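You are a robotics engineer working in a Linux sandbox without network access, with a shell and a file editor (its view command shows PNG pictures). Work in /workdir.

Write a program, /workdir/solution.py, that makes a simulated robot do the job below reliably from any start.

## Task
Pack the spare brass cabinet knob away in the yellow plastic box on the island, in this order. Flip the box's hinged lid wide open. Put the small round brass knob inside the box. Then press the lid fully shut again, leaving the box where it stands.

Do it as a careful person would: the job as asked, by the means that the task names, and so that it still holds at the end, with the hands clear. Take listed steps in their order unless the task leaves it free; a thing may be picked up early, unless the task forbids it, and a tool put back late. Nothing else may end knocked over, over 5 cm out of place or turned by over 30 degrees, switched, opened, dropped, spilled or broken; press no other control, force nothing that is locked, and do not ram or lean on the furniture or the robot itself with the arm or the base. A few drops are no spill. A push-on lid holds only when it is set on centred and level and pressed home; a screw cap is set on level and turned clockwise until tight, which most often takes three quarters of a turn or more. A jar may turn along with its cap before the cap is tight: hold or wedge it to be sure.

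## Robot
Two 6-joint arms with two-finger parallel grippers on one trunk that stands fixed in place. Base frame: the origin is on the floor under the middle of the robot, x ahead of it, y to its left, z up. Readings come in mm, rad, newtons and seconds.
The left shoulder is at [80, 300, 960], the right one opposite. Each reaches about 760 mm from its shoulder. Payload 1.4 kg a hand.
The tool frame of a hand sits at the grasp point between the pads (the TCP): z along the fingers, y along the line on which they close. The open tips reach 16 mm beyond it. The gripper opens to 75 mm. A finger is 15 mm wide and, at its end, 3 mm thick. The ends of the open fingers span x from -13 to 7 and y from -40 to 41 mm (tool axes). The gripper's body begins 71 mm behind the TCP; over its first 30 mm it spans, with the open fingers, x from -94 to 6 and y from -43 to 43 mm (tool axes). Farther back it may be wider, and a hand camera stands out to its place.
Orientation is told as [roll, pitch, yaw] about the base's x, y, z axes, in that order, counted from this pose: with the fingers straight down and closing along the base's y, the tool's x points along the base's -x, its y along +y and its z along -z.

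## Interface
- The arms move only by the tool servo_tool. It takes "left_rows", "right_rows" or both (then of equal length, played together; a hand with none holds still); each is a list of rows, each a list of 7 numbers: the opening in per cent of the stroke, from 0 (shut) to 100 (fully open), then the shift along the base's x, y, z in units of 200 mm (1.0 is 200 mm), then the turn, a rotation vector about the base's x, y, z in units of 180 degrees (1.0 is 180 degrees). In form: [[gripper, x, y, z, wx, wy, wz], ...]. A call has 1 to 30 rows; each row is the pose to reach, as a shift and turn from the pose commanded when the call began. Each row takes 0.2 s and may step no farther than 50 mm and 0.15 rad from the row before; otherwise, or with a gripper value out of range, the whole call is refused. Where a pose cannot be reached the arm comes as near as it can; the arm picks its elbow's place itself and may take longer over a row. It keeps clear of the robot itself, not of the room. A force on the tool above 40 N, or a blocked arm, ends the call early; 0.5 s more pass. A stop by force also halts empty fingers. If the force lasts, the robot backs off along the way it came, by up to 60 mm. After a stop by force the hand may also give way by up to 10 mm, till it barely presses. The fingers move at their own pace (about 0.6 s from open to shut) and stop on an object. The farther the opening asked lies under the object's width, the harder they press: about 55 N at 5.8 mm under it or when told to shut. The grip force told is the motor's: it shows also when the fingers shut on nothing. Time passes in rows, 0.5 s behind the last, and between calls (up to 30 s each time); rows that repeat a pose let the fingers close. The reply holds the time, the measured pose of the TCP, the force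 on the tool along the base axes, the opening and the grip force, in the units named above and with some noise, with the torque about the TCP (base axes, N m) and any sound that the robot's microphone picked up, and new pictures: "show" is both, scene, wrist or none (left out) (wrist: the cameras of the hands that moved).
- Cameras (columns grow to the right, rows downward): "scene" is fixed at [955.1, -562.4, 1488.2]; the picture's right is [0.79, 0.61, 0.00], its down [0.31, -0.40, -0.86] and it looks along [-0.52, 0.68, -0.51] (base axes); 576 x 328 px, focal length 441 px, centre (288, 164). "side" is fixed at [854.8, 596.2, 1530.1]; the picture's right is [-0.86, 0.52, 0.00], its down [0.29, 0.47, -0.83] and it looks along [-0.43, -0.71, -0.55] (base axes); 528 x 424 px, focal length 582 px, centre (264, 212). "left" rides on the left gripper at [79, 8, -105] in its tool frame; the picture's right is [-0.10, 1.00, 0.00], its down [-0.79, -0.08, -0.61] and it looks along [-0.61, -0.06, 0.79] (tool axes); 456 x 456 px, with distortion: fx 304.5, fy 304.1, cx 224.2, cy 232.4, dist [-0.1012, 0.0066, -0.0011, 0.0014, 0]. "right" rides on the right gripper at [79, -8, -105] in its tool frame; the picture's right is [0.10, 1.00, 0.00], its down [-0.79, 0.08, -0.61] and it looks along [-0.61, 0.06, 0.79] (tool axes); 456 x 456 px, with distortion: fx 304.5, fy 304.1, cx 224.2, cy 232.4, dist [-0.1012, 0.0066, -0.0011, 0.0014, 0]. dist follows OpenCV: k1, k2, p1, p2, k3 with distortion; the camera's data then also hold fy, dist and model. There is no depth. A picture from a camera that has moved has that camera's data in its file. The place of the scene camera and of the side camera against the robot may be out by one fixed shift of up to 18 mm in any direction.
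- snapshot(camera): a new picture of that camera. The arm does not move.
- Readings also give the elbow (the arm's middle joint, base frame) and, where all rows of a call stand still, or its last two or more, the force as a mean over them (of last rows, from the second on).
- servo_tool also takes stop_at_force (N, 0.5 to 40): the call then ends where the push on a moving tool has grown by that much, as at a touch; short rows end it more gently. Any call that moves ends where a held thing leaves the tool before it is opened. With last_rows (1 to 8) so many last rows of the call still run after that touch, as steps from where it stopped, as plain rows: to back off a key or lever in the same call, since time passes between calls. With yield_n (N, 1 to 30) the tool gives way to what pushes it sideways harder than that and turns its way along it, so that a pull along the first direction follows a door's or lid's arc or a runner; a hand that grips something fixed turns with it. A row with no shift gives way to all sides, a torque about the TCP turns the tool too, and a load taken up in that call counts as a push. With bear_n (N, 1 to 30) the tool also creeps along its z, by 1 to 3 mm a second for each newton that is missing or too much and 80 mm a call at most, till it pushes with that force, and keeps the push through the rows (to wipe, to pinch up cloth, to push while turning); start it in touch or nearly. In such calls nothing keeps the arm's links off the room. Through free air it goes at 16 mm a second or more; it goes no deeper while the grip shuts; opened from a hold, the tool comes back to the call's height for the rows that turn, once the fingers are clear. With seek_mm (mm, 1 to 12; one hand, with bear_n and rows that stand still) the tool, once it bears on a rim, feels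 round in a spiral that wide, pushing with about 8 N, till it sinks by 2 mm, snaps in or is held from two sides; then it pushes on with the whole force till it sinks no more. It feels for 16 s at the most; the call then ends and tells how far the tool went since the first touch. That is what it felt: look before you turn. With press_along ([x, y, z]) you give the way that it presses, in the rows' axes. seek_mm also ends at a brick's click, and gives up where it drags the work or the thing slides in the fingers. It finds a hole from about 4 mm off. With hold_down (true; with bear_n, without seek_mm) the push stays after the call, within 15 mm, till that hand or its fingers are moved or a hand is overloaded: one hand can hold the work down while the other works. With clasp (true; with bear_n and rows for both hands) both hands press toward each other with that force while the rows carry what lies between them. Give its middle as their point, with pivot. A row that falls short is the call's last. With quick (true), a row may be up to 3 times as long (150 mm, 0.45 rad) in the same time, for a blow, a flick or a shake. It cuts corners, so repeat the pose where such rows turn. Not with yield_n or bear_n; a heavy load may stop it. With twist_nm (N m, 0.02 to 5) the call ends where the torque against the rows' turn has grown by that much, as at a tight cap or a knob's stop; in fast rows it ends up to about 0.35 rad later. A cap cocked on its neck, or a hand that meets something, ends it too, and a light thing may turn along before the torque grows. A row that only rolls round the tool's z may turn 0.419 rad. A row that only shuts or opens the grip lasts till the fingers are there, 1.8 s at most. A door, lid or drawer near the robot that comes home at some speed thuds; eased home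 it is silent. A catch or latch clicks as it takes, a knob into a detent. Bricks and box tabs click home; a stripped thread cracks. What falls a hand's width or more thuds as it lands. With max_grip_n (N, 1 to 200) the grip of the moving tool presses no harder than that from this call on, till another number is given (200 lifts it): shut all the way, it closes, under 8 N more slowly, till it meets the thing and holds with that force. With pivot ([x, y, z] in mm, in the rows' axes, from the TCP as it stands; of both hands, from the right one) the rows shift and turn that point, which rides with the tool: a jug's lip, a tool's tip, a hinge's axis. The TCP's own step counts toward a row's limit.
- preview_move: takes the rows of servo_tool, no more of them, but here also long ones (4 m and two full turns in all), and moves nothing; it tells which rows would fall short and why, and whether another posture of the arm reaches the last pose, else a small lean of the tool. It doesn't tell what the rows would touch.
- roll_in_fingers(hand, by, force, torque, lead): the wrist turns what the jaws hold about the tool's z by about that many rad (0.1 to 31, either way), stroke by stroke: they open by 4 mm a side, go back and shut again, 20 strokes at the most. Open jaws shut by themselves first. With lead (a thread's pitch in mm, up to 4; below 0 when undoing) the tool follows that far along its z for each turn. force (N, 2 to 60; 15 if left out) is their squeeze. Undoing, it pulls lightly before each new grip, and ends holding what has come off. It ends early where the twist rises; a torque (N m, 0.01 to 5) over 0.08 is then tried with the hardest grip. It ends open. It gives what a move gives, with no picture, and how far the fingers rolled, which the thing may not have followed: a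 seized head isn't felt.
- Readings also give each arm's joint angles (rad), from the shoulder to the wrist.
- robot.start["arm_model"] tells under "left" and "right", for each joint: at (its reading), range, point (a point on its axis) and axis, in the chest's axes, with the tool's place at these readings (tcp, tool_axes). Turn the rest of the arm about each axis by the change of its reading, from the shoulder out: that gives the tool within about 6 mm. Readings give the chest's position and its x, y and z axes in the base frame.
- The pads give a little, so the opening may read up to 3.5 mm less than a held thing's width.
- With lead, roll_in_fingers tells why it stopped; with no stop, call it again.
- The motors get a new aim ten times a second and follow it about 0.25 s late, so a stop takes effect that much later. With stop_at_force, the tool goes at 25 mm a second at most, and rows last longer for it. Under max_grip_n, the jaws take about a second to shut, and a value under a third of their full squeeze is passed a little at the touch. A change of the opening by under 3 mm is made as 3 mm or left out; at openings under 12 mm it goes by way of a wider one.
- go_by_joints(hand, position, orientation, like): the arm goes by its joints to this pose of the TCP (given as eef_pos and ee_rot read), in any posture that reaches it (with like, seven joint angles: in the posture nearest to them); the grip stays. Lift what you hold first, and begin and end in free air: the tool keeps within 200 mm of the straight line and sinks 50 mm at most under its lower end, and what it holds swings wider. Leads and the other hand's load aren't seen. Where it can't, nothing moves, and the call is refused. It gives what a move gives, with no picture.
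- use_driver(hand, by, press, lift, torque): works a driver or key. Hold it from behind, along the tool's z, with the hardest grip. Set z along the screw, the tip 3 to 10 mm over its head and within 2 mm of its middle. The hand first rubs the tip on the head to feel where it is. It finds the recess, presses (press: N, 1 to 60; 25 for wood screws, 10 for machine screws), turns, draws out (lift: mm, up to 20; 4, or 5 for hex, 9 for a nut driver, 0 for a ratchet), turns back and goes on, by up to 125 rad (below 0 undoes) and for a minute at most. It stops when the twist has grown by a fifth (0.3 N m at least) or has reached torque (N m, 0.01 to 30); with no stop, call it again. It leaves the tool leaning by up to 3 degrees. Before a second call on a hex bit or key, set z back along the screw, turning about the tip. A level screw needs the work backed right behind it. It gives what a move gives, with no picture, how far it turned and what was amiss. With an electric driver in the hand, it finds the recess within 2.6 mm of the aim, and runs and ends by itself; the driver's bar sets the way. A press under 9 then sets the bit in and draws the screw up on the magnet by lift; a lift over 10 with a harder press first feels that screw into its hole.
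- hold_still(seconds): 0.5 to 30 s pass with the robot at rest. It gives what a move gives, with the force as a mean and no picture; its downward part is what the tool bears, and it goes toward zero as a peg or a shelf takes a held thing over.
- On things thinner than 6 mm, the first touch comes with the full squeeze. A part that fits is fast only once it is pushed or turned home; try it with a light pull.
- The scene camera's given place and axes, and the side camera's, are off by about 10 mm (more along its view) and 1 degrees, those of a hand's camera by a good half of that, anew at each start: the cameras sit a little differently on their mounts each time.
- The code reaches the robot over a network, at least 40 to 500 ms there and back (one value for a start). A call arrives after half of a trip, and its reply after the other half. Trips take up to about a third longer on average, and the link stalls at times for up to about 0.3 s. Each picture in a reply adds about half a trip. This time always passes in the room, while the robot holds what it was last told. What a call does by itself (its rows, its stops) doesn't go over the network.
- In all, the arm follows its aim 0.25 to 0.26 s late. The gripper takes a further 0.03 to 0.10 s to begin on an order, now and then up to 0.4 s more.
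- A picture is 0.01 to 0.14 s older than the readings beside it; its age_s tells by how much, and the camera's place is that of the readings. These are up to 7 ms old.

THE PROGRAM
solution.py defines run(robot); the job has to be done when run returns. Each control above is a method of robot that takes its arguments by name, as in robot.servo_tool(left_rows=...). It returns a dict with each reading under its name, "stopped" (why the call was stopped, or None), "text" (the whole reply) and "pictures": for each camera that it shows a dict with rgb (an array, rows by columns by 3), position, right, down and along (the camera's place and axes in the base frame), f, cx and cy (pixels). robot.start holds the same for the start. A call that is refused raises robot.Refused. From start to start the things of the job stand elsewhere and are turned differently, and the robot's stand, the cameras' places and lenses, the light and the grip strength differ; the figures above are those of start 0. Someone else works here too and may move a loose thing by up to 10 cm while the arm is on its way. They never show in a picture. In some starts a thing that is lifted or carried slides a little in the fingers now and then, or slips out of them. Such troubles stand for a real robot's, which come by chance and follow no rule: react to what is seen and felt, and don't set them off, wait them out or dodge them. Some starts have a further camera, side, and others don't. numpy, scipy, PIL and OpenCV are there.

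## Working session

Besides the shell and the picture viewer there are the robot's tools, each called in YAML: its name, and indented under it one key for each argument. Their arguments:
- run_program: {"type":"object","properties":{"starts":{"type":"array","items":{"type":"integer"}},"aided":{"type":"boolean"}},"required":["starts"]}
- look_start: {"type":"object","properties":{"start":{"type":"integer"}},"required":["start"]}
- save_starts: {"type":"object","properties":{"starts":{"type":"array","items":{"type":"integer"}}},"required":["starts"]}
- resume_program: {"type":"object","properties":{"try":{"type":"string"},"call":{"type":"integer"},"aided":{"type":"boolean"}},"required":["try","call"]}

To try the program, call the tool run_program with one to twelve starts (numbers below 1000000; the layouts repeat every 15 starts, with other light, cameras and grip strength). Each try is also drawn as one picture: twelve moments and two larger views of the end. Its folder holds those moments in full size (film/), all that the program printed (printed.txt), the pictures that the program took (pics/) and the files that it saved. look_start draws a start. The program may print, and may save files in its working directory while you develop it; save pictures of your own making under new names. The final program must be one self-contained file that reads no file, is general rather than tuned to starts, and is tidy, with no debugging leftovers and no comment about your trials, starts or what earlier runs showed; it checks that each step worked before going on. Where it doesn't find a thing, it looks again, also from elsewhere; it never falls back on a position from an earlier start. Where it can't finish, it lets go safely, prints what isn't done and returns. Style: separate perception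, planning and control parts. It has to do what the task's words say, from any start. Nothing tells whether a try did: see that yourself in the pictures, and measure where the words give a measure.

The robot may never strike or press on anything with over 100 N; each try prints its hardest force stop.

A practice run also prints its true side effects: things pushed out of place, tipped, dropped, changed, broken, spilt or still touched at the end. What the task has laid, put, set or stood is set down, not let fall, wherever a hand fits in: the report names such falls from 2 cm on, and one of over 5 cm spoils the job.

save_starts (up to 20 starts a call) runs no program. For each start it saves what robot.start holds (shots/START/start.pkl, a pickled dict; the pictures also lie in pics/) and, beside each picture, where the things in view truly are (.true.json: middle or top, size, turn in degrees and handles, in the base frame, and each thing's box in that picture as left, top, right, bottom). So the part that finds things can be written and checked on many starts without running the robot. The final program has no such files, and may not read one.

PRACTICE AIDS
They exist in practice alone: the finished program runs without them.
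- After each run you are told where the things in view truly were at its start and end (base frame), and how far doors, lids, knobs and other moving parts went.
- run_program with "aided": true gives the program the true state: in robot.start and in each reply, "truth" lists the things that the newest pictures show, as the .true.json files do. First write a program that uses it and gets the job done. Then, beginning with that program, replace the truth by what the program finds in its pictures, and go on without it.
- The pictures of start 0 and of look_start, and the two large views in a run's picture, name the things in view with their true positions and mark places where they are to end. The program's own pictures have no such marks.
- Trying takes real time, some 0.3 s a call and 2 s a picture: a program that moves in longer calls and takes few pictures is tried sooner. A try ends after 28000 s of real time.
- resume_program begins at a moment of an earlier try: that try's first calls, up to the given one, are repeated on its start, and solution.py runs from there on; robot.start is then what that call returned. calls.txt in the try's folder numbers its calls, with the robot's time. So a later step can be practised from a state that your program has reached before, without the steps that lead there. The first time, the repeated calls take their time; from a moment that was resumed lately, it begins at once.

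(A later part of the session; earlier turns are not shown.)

```bash
cd /workdir; cat src/c_kin.py src/d_plan.py src/e_ctl.py
```

```text
JOINTS = [0, 1, 3, 4, 5, 6]
DOWN = np.diag([-1.0, 1.0, -1.0])
FRICTION = np.array([5, 11, 11, 8, 8, 4]) * 1e-3  # rad by which a joint trails its aim
STIFFNESS = np.array([80, 80, 80, 10, 10, 10.0])  # N m / rad


def aim(heading, tilt, roll=0.0):
    """Tool axes that lean by tilt from straight down toward heading, rolled about the fingers (degrees)."""
    heading, tilt, roll = (np.radians(a)[..., None] for a in np.broadcast_arrays(heading, tilt, roll))
    return turn(heading * [0, 0, 1]) @ turn(tilt * [0, -1, 0]) @ DOWN @ turn(roll * [0, 0, 1])


def angle_about(axis, a, b):
    """The turn about an axis that takes direction a to b."""
    dot = lambda u, v: (u * v).sum(-1)
    return np.arctan2(dot(np.cross(a, b), axis), dot(a, b) - dot(a, axis) * dot(b, axis))


class Arm:
    """Kinematics of one arm: a turning base, three parallel joints and a two-joint wrist. All work on stacks too."""

    def __init__(self, start, name):
        model, chest = start["arm_model"][name], np.array(start["chest position"])
        self.side = 1 if name == "left" else -1
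        self.home, self.limits = np.array(model["at"])[JOINTS], np.array(model["range"])[JOINTS]
        self.points, self.axes = np.array(model["point"])[JOINTS] + chest, unit(np.array(model["axis"])[JOINTS])
        self.tool = Pose(Rot.from_matrix(np.array(model["tool_axes"]).T).as_matrix(), model["tcp"] + chest)
        self.points[4] += self.axes[4] * ((self.points[5] - self.points[4]) @ self.axes[4])

    def chain(self, q):
        """The tool's pose, and a point on each joint's axis and its direction."""
        turns = turn((q - self.home)[..., None] * self.axes)
        link, points, axes = Pose(np.eye(3) + 0 * turns[..., 0, :, :], 0 * q[..., :3]), [], []
        for k in range(6):
            points.append(link @ self.points[k])
            axes.append(link.R @ self.axes[k])
            link = holding(link.R @ turns[..., k, :, :], self.points[k], points[-1])
        return link @ self.tool, np.stack(points, -2), np.stack(axes, -2)

    def forward(self, q):
        return self.chain(q)[0]

    def solve(self, goal):
        """Joint angles of a pose, elbow up. They may lie outside the joints' ranges; NaN where the arm is too short."""
        (base, shoulder, elbow, pitch, wrist, _), (up, side, _, _, bend, roll) = self.points, self.axes
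        hand = goal @ self.tool.inv()
        q1 = angle_about(up, wrist - base, hand @ wrist - base)
        hand = hand.turned(-q1[..., None] * up, base)
        fingers = hand.R @ roll
        q5 = (np.arcsin(np.clip(fingers @ side, -1, 1)) - np.arcsin(roll @ side)) * np.sign(np.cross(bend, roll) @ side)
        bent = turn(q5[..., None] * bend)
        nod = angle_about(side, bent @ roll, fingers)
        nodded = turn(nod[..., None] * side)
        q6 = angle_about(fingers, nodded @ bend, hand.R @ bend)
        reach, upper, fore = hand @ wrist + nodded @ (pitch - wrist) - shoulder, elbow - shoulder, pitch - elbow
        cosine = (norm(reach) ** 2 - upper @ upper - fore @ fore) / (2 * norm(upper) * norm(fore))
        q3 = np.arccos(np.where(np.abs(cosine) < 1, cosine, np.nan)) - angle_about(side, upper, fore)
        q2 = angle_about(side, upper + turn(np.nan_to_num(q3)[..., None] * side) @ fore, reach)
        q = self.home + np.stack([q1, q2, q3, nod - q2 - q3, q5, q6], -1)
        return (q + np.pi) % (2 * np.pi) - np.pi

    def room(self, q):
        """How far the joint nearest to the end of its range is from it; below zero out of reach."""
        return np.nan_to_num(np.minimum(q - self.limits[:, 0], self.limits[:, 1] - q).min(-1), nan=-1.0)

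    def give(self, q, force, point):
        """How far the joints must be sent beyond q for a tool point to push with this force."""
        pose, points, axes = self.chain(q)
        levers = np.cross(axes, (apply(pose.R, point) + pose.p)[..., None, :] - points)
        return apply(levers, force) / 1000 / STIFFNESS


FINGER = np.array([(16, -6.5, 3), (0, -22, 6), (-14, -36, 9), (-35, -60, 17), (-52, -94, 25)])  # z, back edge, thickness
LIP_END, LIP_OUT, LIP_UNDER = 31.0, 75.0, 46.5
BOARDS = 22.0  # flat things lying about are no higher than this


def finger_points(width, depths):
    """Points on the edges of both fingers at these distances from their tips, in the tool frame."""
    z = 16.0 - np.asarray(depths)
    back, thick = (np.interp(-z, -FINGER[:, 0], FINGER[:, k]) for k in (1, 2))
    return np.array([(x, s * (width / 2 + y), z[k]) for k in range(len(z))
                     for x in (6.5, back[k]) for y in (0, thick[k]) for s in (1, -1)])


def palm_balls(side):
    """The hand behind its fingers, as balls in the tool frame: centres and radii."""
    balls = [(x, y, z, 12) for x in np.linspace(-82, -6, 4) for y in (-31, 0, 31) for z in (-74,)]
    balls += [(x, y, -62, 0) for x in (-94, -44, 6) for y in (-43, 43)]
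    balls += [(-44, 0, z, 32) for z in (-105, -135, -165)]
    balls += [(77, 8 * side, -115, 19)] + [(x, 8 * side, -120, 7) for x in (10, 30, 50)]
    balls = np.array(balls, float)
    return balls[:, :3], balls[:, 3]


def arm_balls(arm, q, width):
    """Forearm, hand and fingers as balls in the base frame."""
    pose, joints, _ = arm.chain(q)
    palm, radii = palm_balls(arm.side)
    fingers = finger_points(width, [0, 25, 50, 68])
    share = np.linspace(0, 1, 7)[:, None]
    fore = joints[..., 2:3, :] * (1 - share) + joints[..., 3:4, :] * share
    centres = np.concatenate([pose @ np.vstack([fingers, palm]), fore, joints[..., 4:5, :]], -2)
    return centres, np.r_[np.zeros(len(fingers)), radii, np.full(8, 40.0)]


def gap_between(a, b):
    """Least distance between two sets of balls; the first may be a stack."""
    (P, r), (Q, s) = a, b
    squares = (P * P).sum(-1)[..., None] + (Q * Q).sum(-1) - 2 * P @ Q.T
    return (np.sqrt(np.maximum(squares, 0)) - r[:, None] - s).min((-1, -2))


def outside_wall(P):
    """Level distance of points (box frame) from the box's outline at the seam."""
    d = np.abs(P[..., :2]) - [HALF_DEPTH - CORNER, HALF_LENGTH - CORNER]
    return norm(np.maximum(d, 0)) + np.minimum(d.max(-1), 0) - CORNER


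def box_distance(P, angle=0.0):
    """Distance of points (box frame) from the box with its lid at an angle."""
    distances = []
    for Q, low, high in ((P, 0, SEAM_Z), (lid_pose(angle).inv() @ P, SEAM_Z, LID_PROFILE[-1][0])):
        out = outside_wall(Q) + 0.115 * np.abs(np.clip(Q[..., 2], low, high) - SEAM_Z)
        up = np.maximum(low - Q[..., 2], Q[..., 2] - high)
        distances.append(np.hypot(np.maximum(out, 0), np.maximum(up, 0)) + np.minimum(np.maximum(out, up), 0))
    return np.minimum(*distances)


class Pry:
    """One fingertip corner stands in the seam beside the lip; the finger's face lies under the lip's end."""
    WIDTH, LEVER, DIP = 75.0, 11.0, 22.0

    def __init__(self, side, tilt, yaw):
        self.side, self.tilt, self.yaw = side, tilt, yaw
        self.corner = np.array([6.5, side * self.WIDTH / 2, 16])
        self.seat = np.array([HALF_DEPTH - 0.7, side * (LIP_END + self.LEVER), SEAM_Z])

    def pose(self, twist=0.0, offset=(0, 0, 0)):
        """The tool in the box frame; twist (degrees) raises the finger's face against the lip."""
        yaw = np.interp(twist, [0, 20], [self.yaw, 11 + 0.3 * max(self.yaw - 18, 0)])
        axes = turn([self.side * np.radians(self.DIP - twist), 0, 0]) @ aim(180 + self.side * yaw, self.tilt, -90 * self.side)
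        return holding(axes, self.corner, self.seat + offset)


class Backstop:
    def __init__(self, pose, point, force, note):
        self.pose, self.point, self.force, self.note = pose, point, force, note


def rate_pry(arm, box, pry):
    q = np.array([arm.solve(box @ pry.pose(twist, offset)) for twist, offset in ((0, (25, 0, 15)), (0, (0, 0, 0)), (15, (0, 0, 0)), (50, (0, 0, 0)))])
    loaded = q + arm.give(np.nan_to_num(q), box.R @ [-20, 0, -9], pry.corner)
    room = min(arm.room(q).min(), arm.room(loaded).min())
    return min(room, 0.1) * 5 - 0.02 * abs(pry.yaw - 18) - 0.015 * abs(pry.tilt - 45) if room > 0.02 else -np.inf


def plan_backstop(arm, box, pry, other, push=18.0):
    """The best way for an arm to hold the box from behind against the pry: a rating and the backstop."""
    toward = np.degrees(np.arctan2(*(box.p - arm.points[0])[1::-1]))
    R = box.R.T @ aim(*np.meshgrid(toward + np.arange(-90, 91, 10), np.arange(10, 81, 5), np.arange(-180, 180, 15))).reshape(-1, 3, 3)
    fingers = finger_points(0, np.arange(0, 49, 3))
    P = Pose(R, np.zeros((len(R), 3))) @ fingers
    rise = 55 - P[:, :8, 2].min(1)
    z = P[..., 2] + rise[:, None]
    heights, insets = np.array(LID_PROFILE).T
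    depth = np.where(z < heights[-1], P[..., 0] + HALF_DEPTH - np.interp(z, heights, insets), -np.inf)
    first, each = depth.argmax(1), np.arange(len(R))
    poses = Pose(R, np.c_[-depth[each, first], -P[each, first, 1], rise])
    touch = poses.p + P[each, first]
    edge = P[each, np.minimum(first + 8, len(fingers) - 1)] - P[each, first]
    slope = np.where(first < 8, np.radians(6.5), np.arctan2(edge[:, 0], edge[:, 2]).clip(0.11))
    palm, radii = palm_balls(arm.side)
    body = poses @ palm
    fit = ((first < 96) & (slope < 1.05) & (z.min(1) > 45) & ((body[..., 2] - radii).min(1) > BOARDS + 15)
           & ((box_distance(body * [1, 0, 1]) - radii).min(1) > 10))
    index, y = (a.ravel() for a in np.meshgrid(np.where(fit)[0], np.arange(-72, 73, 12.0)))
    poses, touch, slope = poses[index].shifted(y[:, None] * [0, 1, 0]), touch[index] + y[:, None] * [0, 1, 0], slope[index]
    point, skew = fingers[first[index]], (pry.seat[1] - pry.side * pry.LEVER / 2 - y) / (pry.seat[0] - touch[:, 0])
    down = np.tan(slope + np.clip(0.6 - slope, -0.15, 0.2))
    force = np.c_[np.ones(len(y)), skew, -down] * (0.93 / (1 + 0.15 * down))[:, None]
    q = arm.solve(box @ poses)
    room = np.minimum(arm.room(q), arm.room(arm.solve(box @ poses.shifted([-18, 0, 8]))))
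    keep = np.where((room > 0.05) & (np.abs(skew) < 0.3))[0]
    if not len(keep):
        return -np.inf, None
    sent = q[keep] + arm.give(q[keep], push * force[keep] @ box.R.T, point[keep])
    lead = norm(arm.forward(sent).p - (box @ poses[keep]).p)
    room = np.minimum(room[keep], arm.room(sent) + 0.03)
    rating = (5 * np.minimum(room, 0.15) + 10 * np.minimum(room - 0.04, 0) - 0.004 * lead - 0.03 * np.maximum(lead - 90, 0)
              - 2 * np.abs(skew[keep]) - 0.5 * np.maximum(slope[keep] - 0.5, 0))
    top = np.argsort(-rating)[:600]
    gap = np.minimum(*(gap_between(arm_balls(arm, mine[top], 0), theirs) for mine, theirs in zip((q[keep], sent), other)))
    rating = rating[top] - 0.03 * np.maximum(50 - gap, 0)
    best = rating.argmax()
    k = keep[top[best]]
    note = f'room {room[top[best]]:.2f} lead {lead[top[best]]:.0f} gap {gap[best]:.0f} slope {np.degrees(slope[k]):.0f} y {y[k]} skew {skew[k]:.2f} z {poses.R[k][:, 2]} x {poses.R[k][:, 0]}'
    return rating[best], Backstop(poses[k], point[k], force[k], note)


def plan_unlatching(arms, box):
    """Ways to unlatch the lid, best first: the name of the prying arm, its pry and the other arm's backstop."""
    ways = []
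    for name, other in (("left", "right"), ("right", "left")):
        arm = arms[name]
        for side in (1, -1):
            pries = [Pry(side, tilt, yaw) for tilt in (40, 45, 50, 55) for yaw in range(14, 35, 4)]
            ratings = [rate_pry(arm, box, pry) for pry in pries]
            if np.isfinite(max(ratings)):
                pry = pries[np.argmax(ratings)]
                q = arm.solve(box @ pry.pose(15))
                balls = [arm_balls(arm, a, pry.WIDTH) for a in (q, q + arm.give(q, box.R @ [-18, 0, -8], pry.corner))]
                rating, backstop = plan_backstop(arms[other], box, pry, balls)
                if backstop:
                    ways.append((rating + max(ratings), name, pry, backstop))
    return sorted(ways, key=lambda way: -way[0])


def clearance(arm, q, width, box, angle, other):
    """How far an arm keeps from the table with what lies on it, the box and the other arm."""
    P, r = arm_balls(arm, q, width)
    table = (P[..., 2] - r).min(-1) - box.p[2] - BOARDS
    return np.minimum(np.minimum(table, (box_distance(box.inv() @ P, angle) - r).min(-1)), gap_between((P, r), other) - 20)


def plan_route(arm, first, last, width, box, angle, other):
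    """Joint angles to pass on the way between two postures, chosen so that the arm keeps clear."""
    def raised(q, by):
        pose = arm.forward(q)
        return arm.solve(pose.shifted(by[1] * unit((arm.points[0] - pose.p) * [1, 1, 0]) + [0, 0, by[0]]))

    def rate(route):
        if min(arm.room(q) for q in route[1:]) < 0:
            return -np.inf
        path = np.vstack([np.linspace(a, b, 12) for a, b in zip(route, route[1:])])
        clear = clearance(arm, path, width, box, angle, other)
        travel = np.r_[0, np.cumsum(norm(np.diff(arm.forward(path).p, axis=0)))]
        wanted = np.minimum(np.minimum(clear[0] + 0.2 * travel, clear[-1] + 0.2 * (travel[-1] - travel)), 40)
        return min((clear - wanted).min() + 3, 0) - 0.004 * travel[-1] - 0.3 * len(route)

    lifts = [None, (50, 0), (100, 0), (100, 80), (170, 50), (170, 160)]
    routes = [[first] + [raised(q, by) for q, by in ((first, a), (last, b)) if by] + [last] for a in lifts for b in lifts]
    return max(routes, key=rate)[1:]


def plan_view(arm, work, width, box, angle, other, target):
    """A posture from which the hand's camera sees a point of the box frame, as like a working pose as can be."""
    q = arm.solve(work)
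    change = np.stack(np.meshgrid([0], [0], [0], [0, 0.3, 0.6, 0.9], [-0.4, 0, 0.4], [-0.8, -0.4, 0, 0.4, 0.8]), -1).reshape(-1, 6)
    spots = np.stack(np.meshgrid([-0.3, 0, 0.3], [-0.45, -0.3, -0.15], [1]), -1).reshape(-1, 3)
    spots = np.vstack([unit(spots) * d for d in (210, 250, 300)])
    R = np.repeat(arm.forward(q + change).R, len(spots), 0)
    poses = holding(R, np.tile(mount(arm.side) @ spots, (len(change), 1)), box @ target)
    views = arm.solve(poses)
    keep = arm.room(views) > 0.05
    views, poses = views[keep], poses[keep]
    if not len(views):
        return None
    eye = unit(poses @ mount(arm.side).p - box @ target)
    rating = (0.1 * np.minimum(clearance(arm, views, width, box, angle, other), 35) - norm(views - q)
              - 3 * np.maximum(0.45 - eye[:, 2], 0) - 3 * np.maximum(eye[:, 2] - 0.85, 0))
    return views[rating.argmax()]


class Stopped(Exception):
    """The robot ended a move early."""


def between(a, b, step, angle):
    """Poses on the straight way from a to b, without a."""
    w = rotvec(b.R @ a.R.T)
    n = int(max(1, np.ceil(norm(b.p - a.p) / step), np.ceil(norm(w) / angle)))
    return [Pose(turn(w * k / n) @ a.R, a.p + (b.p - a.p) * k / n) for k in range(1, n + 1)]


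class Hand:
    """One arm. Its soft joints are sent beyond their goal by what friction and the wanted push hold them back."""

    def __init__(self, robot, name):
        self.robot, self.name, self.arm = robot, name, Arm(robot.start, name)
        self.camera, self.opening, self.rows = mount(self.arm.side), 75.0, []
        self.point = np.zeros(3)
        self.read(robot.start)
        self.restart()

    def read(self, reply):
        self.reply, self.q = reply, np.array(reply[self.name + "_joint angles"])[JOINTS]
        self.pose = Pose(Rot.from_euler("xyz", reply[self.name + "_ee_rot"]).as_matrix() @ DOWN, reply[self.name + "_eef_pos"])
        self.width = reply[self.name + "_gripper_width"]

    def restart(self):
        """Takes the arm's present place as its goal."""
        self.command, self.goal, self.lead, self.force, self.rows = self.pose, self.q, np.zeros(6), np.zeros(3), []

    def step(self, q=None, force=None, opening=None):
        """Queues one row."""
        if q is not None and np.isfinite(q).all():
            q = np.clip(q, *(self.arm.limits + [0.01, -0.01]).T)
            self.lead, self.goal = np.clip(self.lead + 6 * (q - self.goal), -FRICTION, FRICTION), q
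        self.force = self.force if force is None else np.asarray(force, float)
        self.opening = self.opening if opening is None else opening
        sent = self.goal + self.lead + self.arm.give(self.goal, self.force, self.point)
        pose = self.arm.forward(np.clip(sent, *(self.arm.limits + [0.005, -0.005]).T))
        self.rows += [(p, self.opening) for p in between(self.rows[-1][0] if self.rows else self.command, pose, 45, 0.14)]
        return self

    def wait(self, rows, opening=None):
        for _ in range(rows):
            self.step(opening=opening)
        return self

    def line(self, pose, step=15.0):
        for between_pose in between(self.arm.forward(self.goal), pose, step, step / 150):
            self.step(self.arm.solve(between_pose))
        return self

    def swing(self, q):
        """Queues a straight line in the joints that eases in and out."""
        first = self.goal
        n = int(max(norm(self.arm.forward(q).p - self.arm.forward(first).p) / 28, np.abs(q - first).max() / 0.085)) + 2
        for k in range(1, n + 1):
            self.step(first + (q - first) * (1 - np.cos(np.pi * k / n)) / 2)
        return self

    def push(self, force, rows):
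        for value in np.linspace(self.force, force, rows + 1)[1:]:
            self.step(force=value)
        return self

    def settle(self, within=1.0, tries=3):
        """Trims the command in free air until the arm reads its goal."""
        for _ in range(tries):
            goal = self.arm.forward(self.goal)
            if norm(goal.p - self.pose.p) < within and norm(rotvec(goal.R @ self.pose.R.T)) < 0.012:
                break
            miss, first = self.goal - self.q, self.lead
            held = self.lead + miss
            lead = np.where((np.abs(miss) > 0.0015) & (held * np.sign(miss) < 0.7 * FRICTION), 0.9 * FRICTION * np.sign(miss), held)
            for self.lead in np.linspace(first, np.clip(lead, -0.04, 0.04), 4)[1:]:
                self.step()
            play(self)

    def look(self):
        """A picture from this hand's camera, placed by the calibrated mount."""
        pic = Picture(self.robot.snapshot(camera=self.name)["pictures"][self.name])
        pic.place, pic.hidden = self.pose @ self.camera, gripper_mask(pic, self.camera, self.width)
        return pic


def play(*hands, **options):
    """Runs the queued rows of these hands together."""
    while any(hand.rows for hand in hands):
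        moving = [hand for hand in hands if hand.rows]
        n, rows = min(max(len(hand.rows) for hand in moving), 30), {}
        for hand in moving:
            part, hand.rows = (hand.rows + hand.rows[-1:] * n)[:n], hand.rows[n:]
            rows[hand.name + "_rows"] = [[float(np.clip(opening / 0.75, 0, 100)), *((pose.p - hand.command.p) / 200).tolist(),
                                          *(rotvec(pose.R @ hand.command.R.T) / np.pi).tolist()] for pose, opening in part]
            hand.command = part[-1][0]
        reply = hands[0].robot.servo_tool(**rows, **options)
        for hand in hands:
            hand.read(reply)
        if reply["stopped"]:
            for hand in hands:
                hand.rows = []
            for hand in moving:
                hand.restart()
            raise Stopped(reply["stopped"])
```

```bash
cd /workdir; cat dev/mk.sh dev/xl2.py dev/e30.py dev/s8.py dev/lib.py
```

```text
cat src/[a-e]_*.py dev/xl2.py dev/$1.py > solution.py


np.set_printoptions(suppress=True,precision=1,linewidth=200)
def things(r):
    t=r.get('truth') or []
    if isinstance(t,dict): t=t['things']
    return {x['name']:x for x in t}
def tbox(r):
    b=things(r)['lunch box'];return Pose(turn([0,0,np.radians(b['yaw']-90)]),b['centre'][:2]+[890.])
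def tr(r):
    T=things(r);o=''
    if 'lunch box' in T: b=T['lunch box'];o+=f" box {b['centre'][0]:.0f},{b['centre'][1]:.0f},{b['centre'][2]:.0f} {b['yaw']:.0f} t{b['tilt']}"
    if 'lunch box lid' in T: o+=f" lid {T['lunch box lid']['now']}"
    return o
def extra(r): return [ln[:200] for ln in r['text'].split('\n') if not ln.startswith(('left_','right_','chest','t:','left joints','right joints'))]
def wrench(H):
    qc=H.arm.solve(H.command);pose,P,A=H.arm.chain(H.q);J=np.cross(A,pose@H.point-P)/1000
    tau=STIFFNESS*(qc-H.q);w=1/(STIFFNESS*FRICTION)
    return np.linalg.lstsq(J*w[:,None],tau*w,rcond=None)[0]
def lead(h): return round(norm(h.command.p-h.pose.p))
def begin(robot):
    hs={n:Hand(robot,n) for n in ('left','right')};L,R=hs.values();L.other,R.other=R,L
    for h in hs.values(): h.line(Pose(aim(0,20),h.pose.p+[-20,0,130]),30);h.box=tbox(robot.start);h.angle=0
    play(L,R)
    for h in hs.values(): h.camera,q=find_mount([Picture(robot.snapshot(camera=h.name)['pictures'][h.name])],h.arm.side,h.width)
    return hs
def balls(h): return arm_balls(h.arm,h.goal,h.opening)
def go(h,q,opening=None):
    h.opening=h.opening if opening is None else opening
    for v in plan_route(h.arm,h.goal,q,h.opening,h.box,h.angle,balls(h.other)): h.swing(v)
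    play(h,h.other)
def see(h,tag='',**k):
    F=fit_box(h.look(),h.box,h.angle,**k)
    if F is None: print(tag,'NO FIT');return
    d=h.box.inv()@F.pose
    print(tag,h.name,'sup %.2f'%F.support,F.count,'sd',F.spread[:3],'moved',d.p,np.degrees(rotvec(d.R)),'ang %.1f'%np.degrees(F.angle))
    if F.support>0.6: h.box=F.pose;h.angle=F.angle
    return F
def pinch_pose(tilt,roll,twist=0):
    return holding(turn([np.radians(twist),0,0])@aim(180,tilt,roll),np.array([-6.5 if roll==0 else 6.5,0,16]),np.array([70.,0,43]))
def hook_pose(phi,alpha,roll,width,along=0):
    s=np.sign(phi);n=np.array([np.cos(np.radians(phi)),np.sin(np.radians(phi)),0]);t=np.cross([0,0,1],n)
    seat=np.array([HALF_DEPTH-CORNER,s*(HALF_LENGTH-CORNER),SEAM_Z])+n*(CORNER-0.6)+t*along
    R=aim(180+phi,alpha,roll);P=finger_points(width,[0])
    if width: P=P[(P@R.T)@n>0]
    d=(P@R.T)@n;pt=P[d<d.min()+0.1].mean(0)
    return holding(R,pt,seat),pt,n
def lidnow(H): return things(H.reply)['lunch box lid']['now']
def run(robot):
    hs=begin(robot);b0=tbox(robot.start);H,B=hs['left'],hs['right']
    if np.degrees(rotvec(b0.R)[2])%360>180: H,B=B,H
    pin=pinch_pose(48,0);sd=H.arm.side
    go(H,plan_view(H.arm,H.box@pin,75,H.box,0,balls(B),[40,0,45]),75);see(H,'view')
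    go(H,H.arm.solve(H.box@pin.shifted([22,0,15])))
    for k in range(4):
        H.line(H.box@pin.shifted([18,0,3]),5);play(H,B);see(H,'near',tilt=0.02,yaw=0.04)
        H.line(H.box@pin.shifted([8,0,1]),4);play(H,B);H.settle(0.8,4);print('at',(H.box.inv()@H.pose).p-pin.p);H.line(H.box@pin.shifted([-1.5,0,0]),2.5);play(H,B)
        print('pre',(H.box.inv()@H.pose).p-pin.p,tr(H.reply))
        H.wait(3,60);play(H,B);print('pinch',H.width,H.reply[H.name+'_finger_force'],(H.box.inv()@H.pose).p-pin.p,tr(H.reply),*extra(H.reply))
        if H.width>66: break
        H.line(H.box@pin.shifted([8,0,1]),4).wait(2,75)
    first=True;q0=H.goal
    for phi,along,alpha in [(p,a,t) for t in (30,22) for p,a in ((15,0),(30,0),(45,0),(60,0),(75,0),(90,8))]+[(60,0,38),(60,0,16)]:
        c=[]
        for roll in (90,-90):
            T,pt,n=hook_pose(sd*phi,alpha,roll,0,sd*along);q=B.arm.solve(B.box@T)
            c.append((min(B.arm.room(q),B.arm.room(B.arm.solve(B.box@T.shifted(22*n+[0,0,22])))),gap_between(arm_balls(B.arm,np.nan_to_num(q),0),balls(H)),T,pt,n))
        room,gap,T,pt,n=max(c,key=lambda c:min(c[0],0.1)*300+c[1])
        if room<0.03 or gap<20: continue
        seat=T@pt;B.point=pt;H.point=pin.inv()@seat
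        if first: go(B,plan_view(B.arm,B.box@T,30,B.box,0,balls(H),seat*[.5,.6,1]),30);see(B,'bview');first=False
        go(B,B.arm.solve(B.box@T.shifted(22*n+[0,0,22])),0);F=fit_box(B.look(),B.box,tilt=0.02,yaw=0.04);B.box=F.pose
        B.line(B.box@T.shifted(6*n+[0,0,6]),5).line(B.box@T.shifted(-n+[0,0,3]),2.5);play(B,H)
        def rel(): d=B.box.inv()@B.pose@pt-seat;return np.array([d@n,d@np.cross([0,0,1],n),d[2]])
        def load(N,D,rows=3):
            B.push(B.box.R@(-N*n+[0,0,-D]),rows);H.push(H.box.R@(N*n),rows);play(B,H);f=B.box.R.T@wrench(B);return -f@n,-f[2]
        o=[]
        try:
            load(3,3);load(3.5,4.5);p0=rel();B.goal=B.q;f=load(6,10)
            for N in (4.5,3,2,1,0,-1,-2):
                if rel()[2]<-12: break
                o.append(f'{f[0]:.1f}/{f[1]:.1f}');f=load(N,10,2)
        except Stopped as e: o.append(str(e)[30:70])
        print(phi,alpha,'room %.2f gap %.0f sup %.2f'%(room,gap,F.support),p0,*o[-3:],'end',rel(),tr(H.reply),H.width)
        B.push(np.zeros(3),5);H.goal=q0;H.push(np.zeros(3),5);play(B,H);B.goal=B.q;B.line(B.pose.shifted(B.box.R@(12*n)),5).line(B.box@T.shifted(22*n+[0,0,22]));play(B,H)
exec(open('/workdir/dev/lib.py').read())
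def pinch(tilt,twist,th=0,follow=1):
    T=holding(turn([np.radians(twist),0,0])@aim(180,tilt,0),np.array([-6.5,0,16]),np.array([69.5,0,43-35*abs(np.sin(np.radians(twist)))]))
    L=lid_pose(np.radians(th));lip=np.array([72,0,50.])
    return (L@T).turned([0,np.radians(th*(1-follow)),0],L@lip)
def hook(side,phi,alpha,lean,roll):
    n=np.array([np.cos(np.radians(phi)),side*np.sin(np.radians(phi)),0])
    seat=np.array([HALF_DEPTH-CORNER,side*(HALF_LENGTH-CORNER),SEAM_Z])+n*CORNER
    return holding(turn(n*np.radians(lean))@aim(180+side*phi,alpha,roll),np.array([0,0,16.]),seat)
for s in range(15):
    d,box,T=load(s);arms={n:Arm(d,n) for n in('left','right')}
    for n,o in (('left','right'),('right','left')):
        A,B=arms[n],arms[o];c=[]
        for tw in (0,4,-4,8,-8,12,-12,16,-16):
            for t in (42,48,54,60):
                r=min(A.room(A.solve(box@pinch(t,tw))),A.room(A.solve(box@pinch(t,tw,25,0.5))))
                if r>0.06: c.append((abs(tw),abs(t-48),tw,t,r))
        if not c: continue
        *_,tw,t,r=min(c);bl=arm_balls(A,A.solve(box@pinch(t,tw)),70);out=[]
        for lean in (0,10,20):
            h=[]
            for side in (1,-1):
                for phi in range(45,91,15):
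                    for al in (18,22,26,30,34):
                        for ro in (90,-90):
                            for sg in (1,-1):
                                q=B.solve(box@hook(side,phi,al,sg*lean,ro));rr=B.room(q)
                                if rr>0.08:
                                    g=gap_between(arm_balls(B,q,0),bl)
                                    if g>25: h.append((abs(al-23)+0.03*abs(phi-65)-5*min(rr,.3),side,phi,al,ro,round(rr,2),round(g)))
            out.append(str(min(h)[1:]) if h else '-')
            if h and min(h)[3]<=26: break
        print(s,n,'tw',tw,'t',t,'%.2f'%r,*[x.replace('np.float64','') for x in out])
import pickle,json,glob,time,sys
for f in sorted(glob.glob('/workdir/src/[a-d]_*.py')): exec(open(f).read())
np.set_printoptions(suppress=True,precision=2,linewidth=200)
def load(s):
    d=pickle.load(open(f'/workdir/shots/{s}/start.pkl','rb'));T={}
    for f in glob.glob(f'/workdir/shots/{s}/pics/*.true.json'):
        for t in json.load(open(f))['things']: T[t['name']]=t
    b=T['lunch box'];return d,Pose(turn([0,0,np.radians(b['yaw']-90)]),b['centre'][:2]+[890.]),T
def rpic(f):
    d=json.load(open(f[:-4]+'.json'));d['rgb']=cv2.imread(f)[...,::-1];return Picture(d)
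def rmount(run,name):
    f=sorted(glob.glob(f'{run}/pics/*_{name}.png'))[1];return find_mount([rpic(f)],1 if name=='left' else -1,75)[0]
```

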